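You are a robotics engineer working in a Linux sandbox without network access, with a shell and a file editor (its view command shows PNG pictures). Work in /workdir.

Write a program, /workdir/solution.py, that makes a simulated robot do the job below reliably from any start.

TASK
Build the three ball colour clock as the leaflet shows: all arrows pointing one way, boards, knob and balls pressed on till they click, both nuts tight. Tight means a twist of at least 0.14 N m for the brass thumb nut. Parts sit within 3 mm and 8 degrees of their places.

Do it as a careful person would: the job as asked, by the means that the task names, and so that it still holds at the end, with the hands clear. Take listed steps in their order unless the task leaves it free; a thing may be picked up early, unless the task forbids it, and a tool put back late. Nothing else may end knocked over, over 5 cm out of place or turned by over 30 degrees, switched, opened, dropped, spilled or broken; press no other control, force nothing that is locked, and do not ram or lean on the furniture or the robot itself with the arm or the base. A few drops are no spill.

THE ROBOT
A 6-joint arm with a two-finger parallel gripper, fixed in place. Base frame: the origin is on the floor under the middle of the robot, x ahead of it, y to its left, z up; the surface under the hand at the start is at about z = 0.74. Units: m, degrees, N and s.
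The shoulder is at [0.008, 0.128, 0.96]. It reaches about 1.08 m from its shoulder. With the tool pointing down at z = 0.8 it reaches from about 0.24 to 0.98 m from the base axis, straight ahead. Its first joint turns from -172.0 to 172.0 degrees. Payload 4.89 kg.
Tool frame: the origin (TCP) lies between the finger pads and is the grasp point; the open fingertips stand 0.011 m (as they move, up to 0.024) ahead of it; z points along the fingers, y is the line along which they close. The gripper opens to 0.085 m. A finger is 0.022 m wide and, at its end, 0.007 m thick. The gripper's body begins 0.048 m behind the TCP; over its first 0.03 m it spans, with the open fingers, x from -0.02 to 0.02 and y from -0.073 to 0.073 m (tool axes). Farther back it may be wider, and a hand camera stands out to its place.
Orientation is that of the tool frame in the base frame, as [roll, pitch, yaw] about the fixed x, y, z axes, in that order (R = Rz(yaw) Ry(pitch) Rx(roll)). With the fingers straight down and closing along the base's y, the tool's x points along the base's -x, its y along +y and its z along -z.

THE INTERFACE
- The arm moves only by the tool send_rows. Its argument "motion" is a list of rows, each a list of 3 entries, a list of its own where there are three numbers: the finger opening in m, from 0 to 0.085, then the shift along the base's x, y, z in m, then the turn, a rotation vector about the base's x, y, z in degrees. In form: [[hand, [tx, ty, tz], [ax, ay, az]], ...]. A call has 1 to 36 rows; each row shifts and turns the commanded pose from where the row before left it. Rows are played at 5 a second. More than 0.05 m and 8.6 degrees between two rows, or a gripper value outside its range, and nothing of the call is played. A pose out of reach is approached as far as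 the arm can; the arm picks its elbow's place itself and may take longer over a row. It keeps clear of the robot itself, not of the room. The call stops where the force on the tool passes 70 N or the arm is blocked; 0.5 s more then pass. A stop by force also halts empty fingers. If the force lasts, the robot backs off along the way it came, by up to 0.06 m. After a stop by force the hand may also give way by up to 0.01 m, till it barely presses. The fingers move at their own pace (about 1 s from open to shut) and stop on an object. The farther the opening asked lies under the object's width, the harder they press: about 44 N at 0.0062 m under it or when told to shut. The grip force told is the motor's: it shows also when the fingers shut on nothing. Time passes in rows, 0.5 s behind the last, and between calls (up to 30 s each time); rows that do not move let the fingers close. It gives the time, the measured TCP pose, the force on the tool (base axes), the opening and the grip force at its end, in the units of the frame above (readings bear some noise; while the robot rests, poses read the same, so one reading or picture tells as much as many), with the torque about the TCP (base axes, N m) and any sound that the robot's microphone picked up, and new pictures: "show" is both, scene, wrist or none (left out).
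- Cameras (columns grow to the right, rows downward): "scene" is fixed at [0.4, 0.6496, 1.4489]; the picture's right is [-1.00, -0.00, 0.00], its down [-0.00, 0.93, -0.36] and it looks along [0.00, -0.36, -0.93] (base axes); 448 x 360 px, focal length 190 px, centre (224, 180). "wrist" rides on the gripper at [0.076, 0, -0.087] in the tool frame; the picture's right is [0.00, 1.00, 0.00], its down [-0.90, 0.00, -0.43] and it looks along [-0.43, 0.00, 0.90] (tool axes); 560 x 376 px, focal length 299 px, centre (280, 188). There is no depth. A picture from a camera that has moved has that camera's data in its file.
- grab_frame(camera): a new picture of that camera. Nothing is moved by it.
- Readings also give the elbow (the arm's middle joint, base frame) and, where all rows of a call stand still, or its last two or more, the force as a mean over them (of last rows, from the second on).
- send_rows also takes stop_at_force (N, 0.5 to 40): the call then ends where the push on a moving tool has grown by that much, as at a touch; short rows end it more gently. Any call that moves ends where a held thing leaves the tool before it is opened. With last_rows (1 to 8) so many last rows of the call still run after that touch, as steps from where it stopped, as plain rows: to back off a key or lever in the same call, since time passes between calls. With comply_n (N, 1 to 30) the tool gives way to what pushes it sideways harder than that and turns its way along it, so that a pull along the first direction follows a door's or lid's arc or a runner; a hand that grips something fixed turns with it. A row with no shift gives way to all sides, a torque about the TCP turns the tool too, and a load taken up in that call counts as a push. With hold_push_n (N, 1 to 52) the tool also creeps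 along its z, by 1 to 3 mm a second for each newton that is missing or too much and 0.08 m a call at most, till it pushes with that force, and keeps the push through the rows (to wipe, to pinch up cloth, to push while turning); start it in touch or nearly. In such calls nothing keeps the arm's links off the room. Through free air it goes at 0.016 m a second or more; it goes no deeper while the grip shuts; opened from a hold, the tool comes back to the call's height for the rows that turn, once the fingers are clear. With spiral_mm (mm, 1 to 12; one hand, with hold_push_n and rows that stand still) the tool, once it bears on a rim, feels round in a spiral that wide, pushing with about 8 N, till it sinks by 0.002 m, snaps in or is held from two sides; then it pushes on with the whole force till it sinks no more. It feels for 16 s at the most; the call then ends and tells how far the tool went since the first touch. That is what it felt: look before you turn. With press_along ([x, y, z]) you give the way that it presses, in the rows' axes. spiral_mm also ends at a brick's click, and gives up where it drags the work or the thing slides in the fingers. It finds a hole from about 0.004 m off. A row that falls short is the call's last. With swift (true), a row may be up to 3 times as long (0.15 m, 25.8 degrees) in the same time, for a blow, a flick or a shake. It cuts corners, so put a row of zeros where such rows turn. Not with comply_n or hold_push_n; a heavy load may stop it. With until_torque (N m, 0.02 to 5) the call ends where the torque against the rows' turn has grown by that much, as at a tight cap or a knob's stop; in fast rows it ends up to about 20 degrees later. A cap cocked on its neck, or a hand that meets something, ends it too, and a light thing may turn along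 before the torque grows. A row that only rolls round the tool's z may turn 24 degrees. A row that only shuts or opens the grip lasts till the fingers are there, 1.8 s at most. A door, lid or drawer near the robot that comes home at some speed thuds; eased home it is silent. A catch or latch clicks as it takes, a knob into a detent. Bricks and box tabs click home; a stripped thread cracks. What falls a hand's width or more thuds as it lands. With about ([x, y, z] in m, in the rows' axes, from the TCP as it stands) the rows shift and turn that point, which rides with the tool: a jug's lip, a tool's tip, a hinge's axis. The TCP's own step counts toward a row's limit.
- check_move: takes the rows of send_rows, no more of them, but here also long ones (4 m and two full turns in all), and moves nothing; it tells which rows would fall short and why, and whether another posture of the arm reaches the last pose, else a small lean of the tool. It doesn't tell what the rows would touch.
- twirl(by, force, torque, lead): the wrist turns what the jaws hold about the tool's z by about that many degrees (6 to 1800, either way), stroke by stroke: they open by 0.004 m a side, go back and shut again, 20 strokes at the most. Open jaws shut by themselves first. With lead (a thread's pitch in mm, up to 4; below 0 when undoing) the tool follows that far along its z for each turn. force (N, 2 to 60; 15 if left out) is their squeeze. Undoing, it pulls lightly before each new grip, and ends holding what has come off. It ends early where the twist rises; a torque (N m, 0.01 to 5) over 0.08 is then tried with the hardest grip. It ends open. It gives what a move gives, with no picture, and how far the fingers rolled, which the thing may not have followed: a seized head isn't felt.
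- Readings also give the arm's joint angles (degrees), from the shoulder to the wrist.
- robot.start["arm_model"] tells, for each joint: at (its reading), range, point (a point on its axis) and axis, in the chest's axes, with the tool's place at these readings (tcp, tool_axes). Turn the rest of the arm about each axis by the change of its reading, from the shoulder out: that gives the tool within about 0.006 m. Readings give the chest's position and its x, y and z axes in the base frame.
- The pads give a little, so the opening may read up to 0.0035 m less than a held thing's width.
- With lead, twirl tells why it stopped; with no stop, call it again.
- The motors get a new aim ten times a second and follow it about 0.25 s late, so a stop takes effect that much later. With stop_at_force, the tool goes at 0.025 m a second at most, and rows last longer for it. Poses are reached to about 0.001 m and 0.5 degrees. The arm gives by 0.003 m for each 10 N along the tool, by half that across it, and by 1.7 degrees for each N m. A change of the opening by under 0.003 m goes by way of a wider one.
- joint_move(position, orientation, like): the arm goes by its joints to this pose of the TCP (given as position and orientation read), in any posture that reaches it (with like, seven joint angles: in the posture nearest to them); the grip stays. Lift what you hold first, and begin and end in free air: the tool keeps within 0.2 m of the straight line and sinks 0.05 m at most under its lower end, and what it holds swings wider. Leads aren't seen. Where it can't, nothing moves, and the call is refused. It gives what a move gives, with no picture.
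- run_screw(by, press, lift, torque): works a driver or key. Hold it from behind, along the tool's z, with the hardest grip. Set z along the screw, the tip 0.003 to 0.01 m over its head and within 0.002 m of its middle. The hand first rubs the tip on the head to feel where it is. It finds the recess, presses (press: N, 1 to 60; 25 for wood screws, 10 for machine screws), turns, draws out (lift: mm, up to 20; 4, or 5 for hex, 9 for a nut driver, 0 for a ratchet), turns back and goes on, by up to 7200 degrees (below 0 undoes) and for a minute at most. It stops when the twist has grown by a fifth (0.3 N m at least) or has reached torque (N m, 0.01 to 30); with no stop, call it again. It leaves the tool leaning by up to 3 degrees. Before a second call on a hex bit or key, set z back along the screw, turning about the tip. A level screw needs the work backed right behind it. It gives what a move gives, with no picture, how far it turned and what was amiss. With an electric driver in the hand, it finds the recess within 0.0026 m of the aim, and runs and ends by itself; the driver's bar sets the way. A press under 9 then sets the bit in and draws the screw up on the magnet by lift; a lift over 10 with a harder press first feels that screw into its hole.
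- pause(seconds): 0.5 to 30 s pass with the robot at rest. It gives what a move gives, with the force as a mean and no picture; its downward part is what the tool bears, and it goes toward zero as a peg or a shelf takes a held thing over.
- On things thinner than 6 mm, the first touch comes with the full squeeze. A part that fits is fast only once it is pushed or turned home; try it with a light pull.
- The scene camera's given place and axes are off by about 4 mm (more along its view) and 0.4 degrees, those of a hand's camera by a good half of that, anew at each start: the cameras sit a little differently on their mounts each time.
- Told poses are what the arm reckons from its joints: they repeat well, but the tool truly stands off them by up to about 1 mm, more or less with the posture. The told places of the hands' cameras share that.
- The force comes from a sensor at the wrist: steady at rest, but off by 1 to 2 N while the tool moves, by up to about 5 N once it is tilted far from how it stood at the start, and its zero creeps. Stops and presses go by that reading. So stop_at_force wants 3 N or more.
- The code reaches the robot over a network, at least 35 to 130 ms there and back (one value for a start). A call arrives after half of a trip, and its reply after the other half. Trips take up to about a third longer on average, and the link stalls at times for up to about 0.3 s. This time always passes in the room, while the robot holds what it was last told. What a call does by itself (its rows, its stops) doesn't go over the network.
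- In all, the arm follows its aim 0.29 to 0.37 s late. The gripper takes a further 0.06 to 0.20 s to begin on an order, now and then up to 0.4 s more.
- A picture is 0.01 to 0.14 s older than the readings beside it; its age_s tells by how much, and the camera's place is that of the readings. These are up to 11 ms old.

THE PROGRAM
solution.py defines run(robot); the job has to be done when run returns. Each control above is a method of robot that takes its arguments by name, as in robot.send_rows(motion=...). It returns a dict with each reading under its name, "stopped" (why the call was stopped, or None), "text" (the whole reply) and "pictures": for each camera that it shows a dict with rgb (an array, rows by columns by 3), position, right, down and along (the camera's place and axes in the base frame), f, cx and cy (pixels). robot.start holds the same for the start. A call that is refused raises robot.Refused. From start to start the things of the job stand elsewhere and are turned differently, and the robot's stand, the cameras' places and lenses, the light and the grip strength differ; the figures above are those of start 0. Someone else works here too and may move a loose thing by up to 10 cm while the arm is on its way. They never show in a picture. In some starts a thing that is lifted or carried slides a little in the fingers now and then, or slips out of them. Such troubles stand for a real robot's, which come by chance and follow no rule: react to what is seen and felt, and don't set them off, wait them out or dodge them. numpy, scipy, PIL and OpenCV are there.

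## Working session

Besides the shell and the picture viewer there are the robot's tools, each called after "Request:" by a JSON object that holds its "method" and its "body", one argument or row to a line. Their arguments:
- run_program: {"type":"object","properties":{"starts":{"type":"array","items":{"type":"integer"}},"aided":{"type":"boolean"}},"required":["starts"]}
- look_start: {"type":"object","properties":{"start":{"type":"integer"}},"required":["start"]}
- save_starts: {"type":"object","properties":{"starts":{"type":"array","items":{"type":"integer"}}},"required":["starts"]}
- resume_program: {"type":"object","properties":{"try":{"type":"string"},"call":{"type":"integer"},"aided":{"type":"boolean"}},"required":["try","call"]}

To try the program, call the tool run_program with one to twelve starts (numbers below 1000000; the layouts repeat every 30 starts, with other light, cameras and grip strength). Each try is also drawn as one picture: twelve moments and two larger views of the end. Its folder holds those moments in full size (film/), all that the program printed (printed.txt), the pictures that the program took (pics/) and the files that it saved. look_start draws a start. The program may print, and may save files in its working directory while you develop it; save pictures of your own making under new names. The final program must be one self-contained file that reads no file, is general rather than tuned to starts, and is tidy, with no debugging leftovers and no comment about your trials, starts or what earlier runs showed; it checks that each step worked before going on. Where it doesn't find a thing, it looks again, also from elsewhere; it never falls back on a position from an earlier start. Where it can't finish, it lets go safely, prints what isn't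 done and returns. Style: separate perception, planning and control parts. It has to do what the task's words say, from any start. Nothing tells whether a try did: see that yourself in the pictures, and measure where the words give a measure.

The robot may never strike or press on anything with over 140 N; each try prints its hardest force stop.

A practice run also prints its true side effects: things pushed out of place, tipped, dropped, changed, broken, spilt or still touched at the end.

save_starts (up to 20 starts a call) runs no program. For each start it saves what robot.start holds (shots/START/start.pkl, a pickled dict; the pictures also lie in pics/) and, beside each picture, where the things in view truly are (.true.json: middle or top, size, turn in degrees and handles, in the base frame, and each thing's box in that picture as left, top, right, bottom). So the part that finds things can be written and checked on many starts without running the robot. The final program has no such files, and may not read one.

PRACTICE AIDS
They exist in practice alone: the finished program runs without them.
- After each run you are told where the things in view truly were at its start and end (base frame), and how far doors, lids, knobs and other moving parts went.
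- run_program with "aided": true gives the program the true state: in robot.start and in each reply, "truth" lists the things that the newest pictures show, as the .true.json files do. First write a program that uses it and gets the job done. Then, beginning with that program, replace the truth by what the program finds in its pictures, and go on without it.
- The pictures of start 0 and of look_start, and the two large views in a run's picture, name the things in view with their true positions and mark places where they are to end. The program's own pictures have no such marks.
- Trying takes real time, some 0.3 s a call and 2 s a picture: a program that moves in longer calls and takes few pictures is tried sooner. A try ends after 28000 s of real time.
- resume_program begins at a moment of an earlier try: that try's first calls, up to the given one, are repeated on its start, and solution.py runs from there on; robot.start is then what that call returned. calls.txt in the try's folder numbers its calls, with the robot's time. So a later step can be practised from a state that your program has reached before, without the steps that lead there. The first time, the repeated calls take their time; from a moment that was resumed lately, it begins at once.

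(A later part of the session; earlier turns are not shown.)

```bash
cd /workdir; wc -l src/*.py; cat mk.sh; ls dev runs
```

```text
   109 src/a_head.py
   224 src/b_shapes.py
    93 src/c_kit.py
   130 src/d_view.py
    68 src/e_fit.py
   440 src/f_find.py
   109 src/g_bench.py
   146 src/h_kin.py
   209 src/i_grasp.py
    82 src/k_arm.py
   169 src/l_eyes.py
   226 src/m_hands.py
   144 src/n_job.py
  2149 total
#!/bin/sh
# sh mk.sh dbg -> development build with logs; sh mk.sh final -> clean build
if [ "$1" = final ]; then cat src/[a-y]_*.py | grep -v '#D$' > solution.py; else cat src/[a-y]_*.py dev/$1.py > solution.py; fi
python3 -m py_compile solution.py
dev:
arm0.py
base.py
cache0.pkl
cache1.pkl
cache10.pkl
cache14.pkl
cache15.pkl
cache16.pkl
cache19.pkl
cache2.pkl
cache22.pkl
cache29.pkl
cache3.pkl
cache4.pkl
cache7.pkl
cache9.pkl
cal10.pkl
cal15.pkl
cal26.pkl
chk.py
d1.py
data.py
dbg.py
e1.py
e2.py
e3.py
e4.py
e5.py
e6.py
e7.py
e8.py
e9.py
ed.py
f_find_old.py
lg.sh
lib.py
m2.py
m3.py
m4.py
meas.py
o1.txt
o2.txt
p.py
rp.py
s1.py
s2.py
s3.py
sol_020.py
sol_021.py
src_020
t.py
t1.py
t2.py
t3.py
t4.py
t5.py
t6.py
t7.py
t_kin.py
u.py
v1.py
v2.py
v3.py
v4.py
x.py

runs:
002_start1
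004_start0
005_start15
006_start15
007_start15
008_start10
008_start26
009_start13
010_start28
011_start28
012_start58
013_start28
014_start28
015_start28
016_start28
017_start0
017_start15
018_start1
018_start10
018_start14
018_start16
018_start19
018_start2
018_start22
018_start29
018_start3
018_start4
018_start7
018_start9
019_start5
019_start6
020_start5
020_start6
021_start60
021_start61
021_start62
021_start64
021_start67
021_start69
021_start70
021_start74
021_start76
021_start79
021_start82
021_start89
```

```bash
cd /workdir; cat src/a_head.py src/b_shapes.py src/c_kit.py src/d_view.py
```

```text
"""Builds the three ball colour clock with a one-armed robot.

The file has five parts: the kit's drawing, perception, planning, control and the job itself.
Lengths are in metres and angles in degrees, except in the drawings, which are in millimetres.
"""
import functools
import itertools

import cv2
import numpy as np
from scipy import ndimage
from scipy.spatial.transform import Rotation

MM = 0.001
X, Y, Z = np.eye(3)


# ======================================================================== geometry

def unit(v):
    v = np.asarray(v, float)
    return v / np.sqrt(np.einsum("...i,...i", v, v) + 1e-24)[..., None]


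def turn(vector):
    """The rotation matrix of a rotation vector in degrees."""
    return Rotation.from_rotvec(np.asarray(vector, float), degrees=True).as_matrix()


def turn_vector(R):
    return Rotation.from_matrix(R).as_rotvec(degrees=True)


def turn_between(a, b):
    """The shortest rotation that takes direction a to direction b."""
    axis = np.cross(a, b)
    if np.linalg.norm(axis) < 1e-9:
        axis = np.cross(a, X if abs(a[0]) < 0.9 else Y)
    return turn(unit(axis) * angle(a, b))


def angle(a, b):
    return float(np.degrees(np.arccos(np.clip(unit(a) @ unit(b), -1, 1))))


def heading(v):
    return float(np.degrees(np.arctan2(v[1], v[0])))


def level(yaw):
    """The level unit vector with this heading."""
    return np.array([np.cos(np.radians(yaw)), np.sin(np.radians(yaw)), 0.0])


def wrap(a):
    return (a + 180.0) % 360.0 - 180.0


def gap(a, b):
    """The distance between two points, seen from above."""
    return float(np.hypot(a[0] - b[0], a[1] - b[1]))


class Pose:
    """A rigid placement: the columns of R are the axes, p is the origin."""

    def __init__(self, R=None, p=(0, 0, 0)):
        self.R = np.eye(3) if R is None else np.array(R, float)
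        self.p = np.array(p, float)

    def __matmul__(self, other):
        return Pose(self.R @ other.R, self.R @ other.p + self.p)

    def __call__(self, points):
        return np.asarray(points, float) @ self.R.T + self.p

    def local(self, points):
        return (np.asarray(points, float) - self.p) @ self.R

    def inverse(self):
        return Pose(self.R.T, -self.R.T @ self.p)

    def shifted(self, d):
        return Pose(self.R, self.p + d)

    def turned(self, R, about=None):
        about = self.p if about is None else about
        return Pose(R @ self.R, about + R @ (self.p - about))

    def toward(self, other, share):
        return Pose(turn(share * turn_vector(other.R @ self.R.T)) @ self.R, self.p + share * (other.p - self.p))

    def apart(self, other):
        """The distance and the angle between two poses."""
        return np.linalg.norm(other.p - self.p), np.linalg.norm(turn_vector(other.R @ self.R.T))

    @property
    def yaw(self):
        return heading(self.R[:, 0])

    @property
    def tilt(self):
        return angle(self.R[:, 2], Z)


def flat_pose(p, yaw=0.0):
    return Pose(turn(Z * yaw), p)


# ======================================================================== the kit's drawing

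def stroke(a, b, spacing):
    """Points and tangents along a straight edge, short of its corners."""
    a, b = np.asarray(a, float), np.asarray(b, float)
    n = max(1, int(np.linalg.norm(b - a) / spacing - 0.37))
    share = (np.arange(n) + 1.0) / (n + 1)
    return a + share[:, None] * (b - a), np.tile(unit(b - a), (n, 1))


def ring(centre, radius, spacing, u=X, v=Y):
    n = max(12, int(6.3 * radius / spacing))
    a = (np.arange(n)[:, None] + 0.5) * 2 * np.pi / n
    return centre + radius * (np.cos(a) * u + np.sin(a) * v), np.cos(a) * v - np.sin(a) * u


def spread(a, b, spacing):
    return np.linspace(a, b, int(np.ceil((b - a) / spacing)) + 1)


def outside(beyond):
    """The distance from a solid, below zero inside it, from how far a point is beyond each pair of its faces."""
    return np.linalg.norm(np.maximum(beyond, 0), axis=-1) + np.minimum(beyond.max(-1), 0)


class Block:
    """A box.

    Every solid gives its sharp edges, its curved outline as seen from an eye, how far rays go till they hit it
    (and whether on an end face), how far points are from it, and points on its skin.
    """

    def __init__(self, x, y, length, width, z0, z1, top=(0, 0, 0), side=None):
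        self.lo = np.array([x - length / 2, y - width / 2, z0]) * MM
        self.hi = np.array([x + length / 2, y + width / 2, z1]) * MM
        self.top = np.array(top, float)
        self.side = 0.6 * self.top if side is None else np.array(side, float)

    def edges(self, spacing):
        corners = np.array(list(itertools.product(*zip(self.lo, self.hi))))
        return [stroke(corners[i], corners[i | bit], spacing) for i in range(8) for bit in (1, 2, 4) if not i & bit]

    def outline(self, eye, spacing):
        return []

    def hit(self, eye, rays):
        a, b = (self.lo - eye)[:, None] / rays, (self.hi - eye)[:, None] / rays
        near, far = np.minimum(a, b), np.maximum(a, b).min(0)
        t = near.max(0)
        return np.where((t < far) & (t > 0), t, np.inf), (near[2] == t) & (eye[2] > self.hi[2])

    def distance(self, points):
        return outside(np.maximum(self.lo - points, points - self.hi))

    def skin(self, spacing):
        grid = np.stack(np.meshgrid(*(spread(a, b, spacing) for a, b in zip(self.lo, self.hi))), -1).reshape(-1, 3)
        return grid[self.distance(grid) > -1e-9]


class Drum:
    """An upright cylinder."""

    def __init__(self, x, y, diameter, z0, z1, top, side=None):
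        self.centre, self.radius = np.array([x, y, 0.0]) * MM, diameter / 2 * MM
        self.z0, self.z1 = z0 * MM, z1 * MM
        self.top = np.array(top, float)
        self.side = 0.6 * self.top if side is None else np.array(side, float)

    def edges(self, spacing):
        return [ring(self.centre + z * Z, self.radius, spacing) for z in (self.z0, self.z1)]

    def outline(self, eye, spacing):
        aside = np.degrees(np.arccos(self.radius / max(gap(eye, self.centre), self.radius)))
        points, tangents = stroke(self.centre + self.z0 * Z, self.centre + self.z1 * Z, spacing)
        return [(points + self.radius * level(heading(eye - self.centre) + a), tangents) for a in (-aside, aside)]

    def hit(self, eye, rays):
        o = (eye - self.centre)[:2]
        a, b = rays[0] ** 2 + rays[1] ** 2, o @ rays[:2]
        square = b * b - a * (o @ o - self.radius ** 2)
        root = np.sqrt(np.maximum(square, 0))
        t0, t1 = (self.z0 - eye[2]) / rays[2], (self.z1 - eye[2]) / rays[2]
        wall, cap = (-b - root) / a, np.minimum(t0, t1)
        t = np.maximum(wall, cap)
        met = (square > 0) & (t > 0) & (t < np.minimum((-b + root) / a, np.maximum(t0, t1)))
        return np.where(met, t, np.inf), cap > wall

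    def distance(self, points):
        across = np.linalg.norm((points - self.centre)[..., :2], axis=-1) - self.radius
        return outside(np.stack([across, np.maximum(self.z0 - points[..., 2], points[..., 2] - self.z1)], -1))

    def skin(self, spacing):
        return np.vstack([ring(self.centre + z * Z, self.radius, spacing)[0]
                          for z in spread(self.z0, self.z1, spacing)])


class Globe:
    """A sphere about the origin."""

    def __init__(self, diameter, colour):
        self.radius = diameter / 2 * MM
        self.top = self.side = np.array(colour, float)

    def edges(self, spacing):
        return []

    def outline(self, eye, spacing):
        toward, sin = unit(eye), min(0.99, self.radius / np.linalg.norm(eye))
        u = unit(np.cross(toward, [0.31, 0.83, 0.07]))
        return [ring(toward * self.radius * sin, self.radius * np.sqrt(1 - sin * sin), spacing, u, np.cross(toward, u))]

    def hit(self, eye, rays):
        b = eye @ rays
        square = b * b - eye @ eye + self.radius ** 2
        t = -b - np.sqrt(np.maximum(square, 0))
        return np.where((square > 0) & (t > 0), t, np.inf), t > 0

    def distance(self, points):
        return np.linalg.norm(points, axis=-1) - self.radius

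    def skin(self, spacing):
        return self.radius * unit(Block(0, 0, 30, 30, -15, 15).skin(spacing))


class Mark:
    """A convex patch on a face at height z: a polygon (corners anticlockwise) or a disc (x, y, diameter)."""

    def __init__(self, z, colour, corners=(), disc=None):
        self.z, self.colour = z * MM, np.array(colour, float)
        corners = [np.array([x, y, z]) * MM for x, y in corners]
        self.sides = list(zip(corners, corners[1:] + corners[:1]))
        self.disc = None if disc is None else (np.array([disc[0], disc[1], z]) * MM, disc[2] / 2 * MM)

    def edges(self, spacing):
        if self.disc:
            return [ring(*self.disc, spacing)]
        return [stroke(a, b, spacing) for a, b in self.sides]

    def covers(self, points):
        x, y, z = points
        inside = np.abs(z - self.z) < 1e-6
        if self.disc:
            return inside & (np.hypot(x - self.disc[0][0], y - self.disc[0][1]) < self.disc[1])
        for a, b in self.sides:
            inside &= (b[0] - a[0]) * (y - a[1]) > (b[1] - a[1]) * (x - a[0])
        return inside


def arrow(x0, x1, y, width, z, colour):
    return Mark(z, colour, [(x0, y + width / 2), (x0, y - width / 2), (x1, y)])


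def patch(x, y, length, width, z, colour):
    return Mark(z, colour, [(x + i * length / 2, y + j * width / 2) for i, j in ((-1, -1), (1, -1), (1, 1), (-1, 1))])


class Shape:
    """A thing made of solids, with marks on its faces."""

    def __init__(self, solids, marks=(), spacing=1.5):
        self.solids, self.marks, self.spacing = list(solids), list(marks), spacing * MM

    def skin(self):
        return np.vstack([solid.skin(4 * self.spacing) for solid in self.solids])

    def bounds(self):
        return self.skin.min(0), self.skin.max(0)

    @property
    def middle(self):
        return (self.bounds[0] + self.bounds[1]) / 2

    @property
    def size(self):
        return self.bounds[1] - self.bounds[0]

    def distance(self, points, far=0.05):
        """How far points are from the shape; beyond far, only from the box round it."""
        found = outside(np.maximum(self.bounds[0] - points, points - self.bounds[1]))
        near = found < far
        if near.any():
            found[near] = np.min([solid.distance(points[near]) for solid in self.solids], 0)
        return found

    def sharp(self):
        return [edge for piece in self.solids + self.marks for edge in piece.edges(self.spacing)]

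    def edges(self, eye):
        """Points on the edges that might be seen from an eye, and their tangents."""
        found = self.sharp + [edge for solid in self.solids for edge in solid.outline(eye, self.spacing)]
        return np.concatenate([e[0] for e in found]), np.concatenate([e[1] for e in found])

    def cast(self, eye, rays, paint=True):
        """How far each unit ray goes before it hits (inf if it misses), and the colour that it meets."""
        rays = np.ascontiguousarray(rays.T) + 1e-13
        depths, ends = map(np.array, zip(*(solid.hit(eye, rays) for solid in self.solids)))
        if not paint:
            return depths.min(0), None
        nearest = depths.argmin(0), np.arange(depths.shape[1])
        colour = np.array([[solid.side, solid.top] for solid in self.solids])[nearest[0], ends[nearest].astype(int)]
        points = eye[:, None] + rays * np.minimum(depths[nearest], 9.0)
        for mark in self.marks:
            colour[mark.covers(points)] = mark.colour
        return depths[nearest], colour


class Group:
    """Things that are fixed together, seen as one shape."""

    def __init__(self, things):
        self.things = things

    def edges(self, eye):
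        found = [(t.pose, *t.shape.edges(t.pose.local(eye))) for t in self.things]
        return np.vstack([pose(p) for pose, p, _ in found]), np.vstack([along @ pose.R.T for pose, _, along in found])

    def cast(self, eye, rays, paint=True):
        depths, colours = zip(*(t.shape.cast(t.pose.local(eye), rays @ t.pose.R, paint) for t in self.things))
        return np.min(depths, 0), np.array(colours)[np.argmin(depths, 0), np.arange(len(rays))] if paint else None


GROUND = (125, 120, 115)
BLACK, DARK, WHITE, STEEL = (22, 22, 24), (45, 45, 45), (215, 215, 212), (150, 150, 150)
WIDE = 0.085
LENS = Pose(turn(-25.5 * Y) @ turn(90 * Z), [0.0758, 0.0, -0.0874])


def fingertip(opening):
    """How far the fingertips stand ahead of the TCP."""
    swing = (opening / 2 + 0.0005 - 0.0055) / 0.0571
    return 0.0243 - 0.0571 * (1 - np.sqrt(1 - min(swing, 0.9) ** 2)) * 0.95


def finger_shape(opening):
    half, tip = opening / 2 / MM, fingertip(opening) / MM
    solids = [Block(0, 0, 44, 100, -120, -58)]
    for side in (-1, 1):
        solids += [Block(0, side * (half + 4), 22, 8, tip - 38, tip),
                   Block(0, side * (half + 9), 16, 10, tip - 38, tip - 14),
                   Block(0, side * (half + 10), 27, 20, -100, tip - 36),
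                   Block(0, side * (half / 2 + 32), 27, 36, -100, tip - 47)]
    return Shape(solids)


def base_shape():
    headers = [(-35, -32, 59, 41), (60, -32, 23, 19)] + [(x, 30, 21, 15) for x in (-46, 0, 46)]
    solids = [Block(0, 0, 219.4, 124.6, 0, 8.4, BLACK, BLACK), Block(0, 0, 212, 119, 8.4, 10, WHITE, BLACK)]
    solids += [Block(*header, 10, 14.6, BLACK, BLACK) for header in headers]
    solids += [Drum(x, 30, 5.4, 10, 42, (90, 90, 90), (90, 90, 90)) for x in (-96, 96)]
    marks = [arrow(-88, -76.5, -32, 9, 10, DARK), arrow(26.2, 37.7, -32, 9, 10, DARK)]
    return Shape(solids, marks + [arrow(x - 3.8, x + 4.4, 14.5, 5.6, 10, DARK) for x in (-46, 0, 46)], 2.5)


def board_shape(length, width, skirt, colour, solids, marks, spacing):
    plate = [Block(0, 0, length, width, 7.7, 9.3, colour), Block(0, 0, skirt, width, 0, 7.7, BLACK, BLACK)]
    return Shape(plate + solids, marks, spacing)


GREY, WOOD = (130, 132, 138), (175, 138, 100)
BLUE, RED, GREEN, ORANGE, BRASS = (25, 50, 120), (170, 40, 50), (20, 115, 65), (205, 115, 40), (150, 110, 25)
SLAB = Block(0, 0, 640, 280, 0, 8, GREY)
FITTINGS = ([Drum(305, 125, 10, 8, 11, STEEL)] + [Block(x, -80, 10, 60, 8, 18, WOOD) for x in (-70, 70)]
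            + [Drum(x, y, 9, 8, 15, WOOD) for x, y in ((175, 85), (255, 85), (215, 10))])
SHAPES = {
    "base": base_shape(),
    "blue": board_shape(69.8, 45.7, 64, BLUE, [Block(20, 0, 12, 12, 9.3, 14, STEEL), Drum(20, 0, 5.5, 14, 24, STEEL)],
                        [arrow(-20, -3, -11.1, 13.4, 9.3, WHITE), patch(-11.7, 8, 30.4, 7, 9.3, DARK)], 1.5),
    "red": board_shape(31.9, 23.9, 28, RED, [Drum(-7, 0, 12.2, 9.3, 11.4, STEEL, STEEL)],
                       [arrow(2.5, 13.6, -4, 8.9, 9.3, WHITE), patch(7.8, 6, 5.2, 3.9, 9.3, DARK)], 1.0),
    "green": board_shape(30.8, 19.8, 26, GREEN, [Drum(-0.5, 0, 8.3, 9.3, 11.7, WHITE, STEEL)],
                         [arrow(5.7, 14.8, 0, 7.4, 9.3, WHITE), patch(-10.7, 0, 5.1, 6.4, 9.3, DARK)], 1.0),
    "knob": Shape([Drum(0, 0, 17.2, 0, 10, ORANGE), Drum(0, 0, 16.4, 10, 14.5, ORANGE)],
                  [Mark(0, BLACK, disc=(0, 0, 6.5))], 1.0),
    "spacer": Shape([Drum(0, 0, 15.1, 0, 17.8, WHITE)], [Mark(z, DARK, disc=(0, 0, 6.5)) for z in (0, 17.8)], 1.0),
    "nut": Shape([Drum(0, 0, 21.1, 4.2, 14, BRASS), Drum(0, 0, 12, 0, 4.2, BRASS)],
                 [Mark(z, BLACK, disc=(0, 0, 6)) for z in (0, 14)], 1.0),
    "bar": Shape([Block(0, 0, 216, 38, 0, 5, BLACK, BLACK)]
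                 + [Drum(x, 0, d, z0, z1, top, STEEL) for x in (-46, 0, 46)
                    for d, z0, z1, top in ((9.4, 5, 11, STEEL), (6, 11, 14, WHITE))], [], 2.0),
    "peg": Shape([Drum(0, 0, 9.4, 5, 11, STEEL)], [], 0.5),
    "ball": Shape([Globe(39.7, WHITE)], [], 1.5),
    "mat": Shape([SLAB] + FITTINGS, [], 6.0),
    "slab": Shape([SLAB], [], 6.0),
    "fittings": Shape(FITTINGS, [], 6.0),
    "page": Shape([Block(0, 148.5, 420, 297, -2, 0, WHITE)], [], 8.0),
    "leaflet": Shape([Block(0, 148.5, 424, 300, -12, 1), Block(0, 90, 424, 180, -172, 1)], [], 8.0),
    "back": Shape([Block(0, 400, 1200, 500, 0, 275)], [], 50.0),
    "wall": Shape([Block(675, 0, 200, 2000, -100, 900)], [], 100.0),
}
BOARDS, ROUND = ("red", "blue", "green"), ("knob", "spacer", "nut")
SMALL = BOARDS + ROUND + ("ball",)
TABLE_HEIGHT, MAT_TOP, LEAFLET_LEAN = 0.74, 0.008, 63.0


class Step:
    """A part's seat on its host, how far over the seat it first meets the host, and whether it clicks home."""

    def __init__(self, name, kind, host, seat, entry, clicks):
        self.name, self.kind, self.host, self.clicks = name, kind, host, clicks
        self.seat, self.entry = flat_pose(np.array(seat) * MM), entry * MM


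SIDES = (("left", -1), ("right", 1))
ROW = (("left", -46), ("middle", 0), ("right", 46))
LEAFLET = ([Step("red board", "red", "base", (60, -32, 10), 8, True),
            Step("blue board", "blue", "base", (-35, -32, 10), 8, True)]
           + [Step(name + " green board", "green", "base", (x, 30, 10), 8, True) for name, x in ROW]
           + [Step("knob", "knob", "blue", (20, 0, 14.5), 9.5, True)]
           + [Step(name + " spacer", "spacer", "base", (96 * side, 30, 10), 33, False) for name, side in SIDES]
           + [Step("bar", "bar", "base", (0, 30, 28), 15, False)]
           + [Step(name + " nut", "nut", "base", (96 * side, 30, 33), 10, False) for name, side in SIDES]
           + [Step(name + " ball", "ball", "bar", (x, 0, 24.5), 9.5, True) for name, x in ROW])


# ======================================================================== perception: pictures and edges

class View:
    """A picture with its camera. The camera's axes are right, down and along."""

    def __init__(self, picture, tool=None, opening=None, mount=None):
        self.rgb = np.asarray(picture["rgb"])
        axes = np.column_stack([picture["right"], picture["down"], picture["along"]])
        self.told = Pose(Rotation.from_matrix(axes).as_matrix(), picture["position"])
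        if tool is not None:
            self.told = tool @ LENS
        self.f, self.centre = float(picture["f"]), np.array([picture["cx"], picture["cy"]]) - 0.5
        self.size = np.array(self.rgb.shape[1::-1])
        self.tool = tool
        self.smooth = cv2.GaussianBlur(self.rgb.astype(np.float32), (0, 0), 0.6)
        self.mount(mount or Pose())
        self.fingers = np.full((self.size[::-1] + 2) // 4, np.inf)
        if tool is not None:
            self.cover(finger_shape(opening), tool)

    def mount(self, correction):
        """Sets how the camera really sits, against its told place."""
        self.camera = self.told @ correction
        self.eye = self.camera.p

    def grain(self):
        """Which way the edges run at each pixel (as a vector at twice the angle), 1 long at a sharp edge."""
        dv, du = np.gradient(np.log(self.smooth + 25), axis=(0, 1))
        strength = (du * du + dv * dv).sum(2) + 0.07 ** 2
        return [cv2.GaussianBlur(term.sum(2) / strength, (0, 0), 0.5) for term in (du * du - dv * dv, 2 * du * dv)]

    def pixel(self, points):
        q = self.camera.local(points)
        return self.centre + self.f * q[..., :2] / np.maximum(q[..., 2:], 1e-4)

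    def ray(self, uv):
        xy = (np.asarray(uv, float) - self.centre) / self.f
        return unit(np.concatenate([xy, np.ones_like(xy[..., :1])], -1) @ self.camera.R.T)

    def at_height(self, uv, z):
        rays = self.ray(uv)
        return self.eye + rays * (z - self.eye[2]) / np.minimum(rays[..., 2:], -1e-3)

    def sample(self, uv, image=None):
        uv = np.asarray(uv, np.float32)
        grid = uv.reshape(-1, uv.shape[-2], 2)
        found = cv2.remap(self.smooth if image is None else image, grid, None, cv2.INTER_LINEAR,
                          borderMode=cv2.BORDER_REPLICATE)
        return found.reshape(uv.shape[:-1] + found.shape[2:])

    def shows(self, points, border=3):
        """Whether these points are inside the picture and not behind the fingers."""
        uv = self.pixel(points)
        inside = ((uv > border) & (uv < self.size - 1 - border)).all(-1)
        i = np.clip(uv / 4, 0, np.array(self.fingers.shape[::-1]) - 1).astype(int)
        return inside & (self.fingers[i[..., 1], i[..., 0]] > np.linalg.norm(points - self.eye, axis=-1) + 2 * MM)

    def cover(self, shape, pose):
        """Adds something that rides on the hand to the coarse depth picture of the fingers."""
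        u, v = np.meshgrid(np.arange(1.5, self.size[0], 4), np.arange(1.5, self.size[1], 4))
        rays = self.ray(np.stack([u, v], -1).reshape(-1, 2)) @ pose.R
        depth, _ = shape.cast(pose.local(self.eye), rays, False)
        self.fingers = np.minimum(self.fingers, ndimage.minimum_filter(depth.reshape(u.shape), 3))


class Edges:
    """The edges of a shape at a pose that a view should show, and where the picture has them."""

    def __init__(self, view, shape, pose, others=()):
        self.view = view
        eye = pose.local(view.eye)
        points, tangents = shape.edges(eye)
        world = pose(points)
        reach = np.linalg.norm(points - eye, axis=1)
        keep = view.shows(world) & (shape.cast(eye, unit(points - eye), False)[0] > reach - 0.4 * MM)
        if others:
            keep &= Group(others).cast(view.eye, unit(world - view.eye), False)[0] > reach - 1.5 * MM
        world, n = world[keep], keep.sum()
        uv = view.pixel(world)
        along = view.pixel(world + MM * tangents[keep] @ pose.R.T) - uv
        normal = unit(along)[:, ::-1] * [1, -1]
        depth, colour = shape.cast(eye, view.ray(np.vstack([uv + 0.8 * normal, uv - 0.8 * normal])) @ pose.R)
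        free = np.isinf(depth).reshape(2, n)
        colour[np.isinf(depth)] = GROUND
        change = colour[:n] - colour[n:]
        outline = free.any(0)
        useful = ((np.linalg.norm(change, axis=1) > 35) | outline) & ~free.all(0)
        useful &= np.linalg.norm(along, axis=1) > 0.25 * MM * view.f / reach[keep]
        self.points = points[keep][useful]
        self.uv, self.normal, self.change = uv[useful], normal[useful], unit(change[useful])
        shading = (unit(colour[:n]) * unit(colour[n:])).sum(1) > 0.9999
        self.unsigned = ((outline | shading & (pose.tilt > 25)) & (colour.max(1).reshape(2, n).min(0) > 60))[useful]

    def slopes(self, offsets):
        """The picture's contrast across each edge, at these pixel offsets (evenly spaced by half a pixel)."""
        steps = np.concatenate([[offsets[0] - 1, offsets[0] - 0.5], offsets, [offsets[-1] + 0.5, offsets[-1] + 1]])
        line = self.uv[:, None] + steps[None, :, None] * self.normal[:, None]
        beside = self.normal[:, None, ::-1] * [1, -1]
        profile = sum(self.view.sample(line + k * beside) for k in (-1, 0, 1)) / 3
        slope = profile[:, 4:] - profile[:, :-4]
        signed = np.einsum("nkc,nc->nk", slope, self.change)
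        return np.where(self.unsigned[:, None], np.linalg.norm(slope, axis=2), signed)

    def search(self, reach):
        """Sets offset (pixels along the normal) and strength (0 to 1) of the likeliest edge within reach."""
        if not len(self.uv):
            self.offset = self.strength = np.zeros(0)
            return self
        offsets = np.arange(-np.ceil(reach) - 0.5, np.ceil(reach) + 0.6, 0.5)
        s = self.slopes(offsets)
        mid = s[:, 1:-1]
        peak = (mid >= s[:, :-2]) & (mid > s[:, 2:]) & (mid > 0)
        merit = peak * np.sqrt(np.abs(mid)) * np.exp(-0.5 * (offsets[1:-1] / (0.8 * reach)) ** 2)
        rows, k = np.arange(len(s)), merit.argmax(1) + 1
        a, b, c = s[rows, k - 1], s[rows, k], s[rows, k + 1]
        self.offset = offsets[k] + 0.25 * np.clip((a - c) / np.minimum(a - 2 * b + c, -1e-6), -1, 1)
        self.strength = peak[rows, k - 1] * np.clip((b - 5) / 20, 0, 1)
        self.target = self.uv + self.offset[:, None] * self.normal
        return self

    def misfit(self, pose):
        """How far off each edge is at this pose, in pixels, and how that changes as its point moves."""
        view, world = self.view, pose(self.points)
        q = view.camera.local(world)
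        error = ((view.pixel(world) - self.target) * self.normal).sum(1)
        lean = -(self.normal * q[:, :2]).sum(1, keepdims=True) / q[:, 2:]
        return error, (view.f / q[:, 2:] * np.hstack([self.normal, lean])) @ view.camera.R.T, world
```

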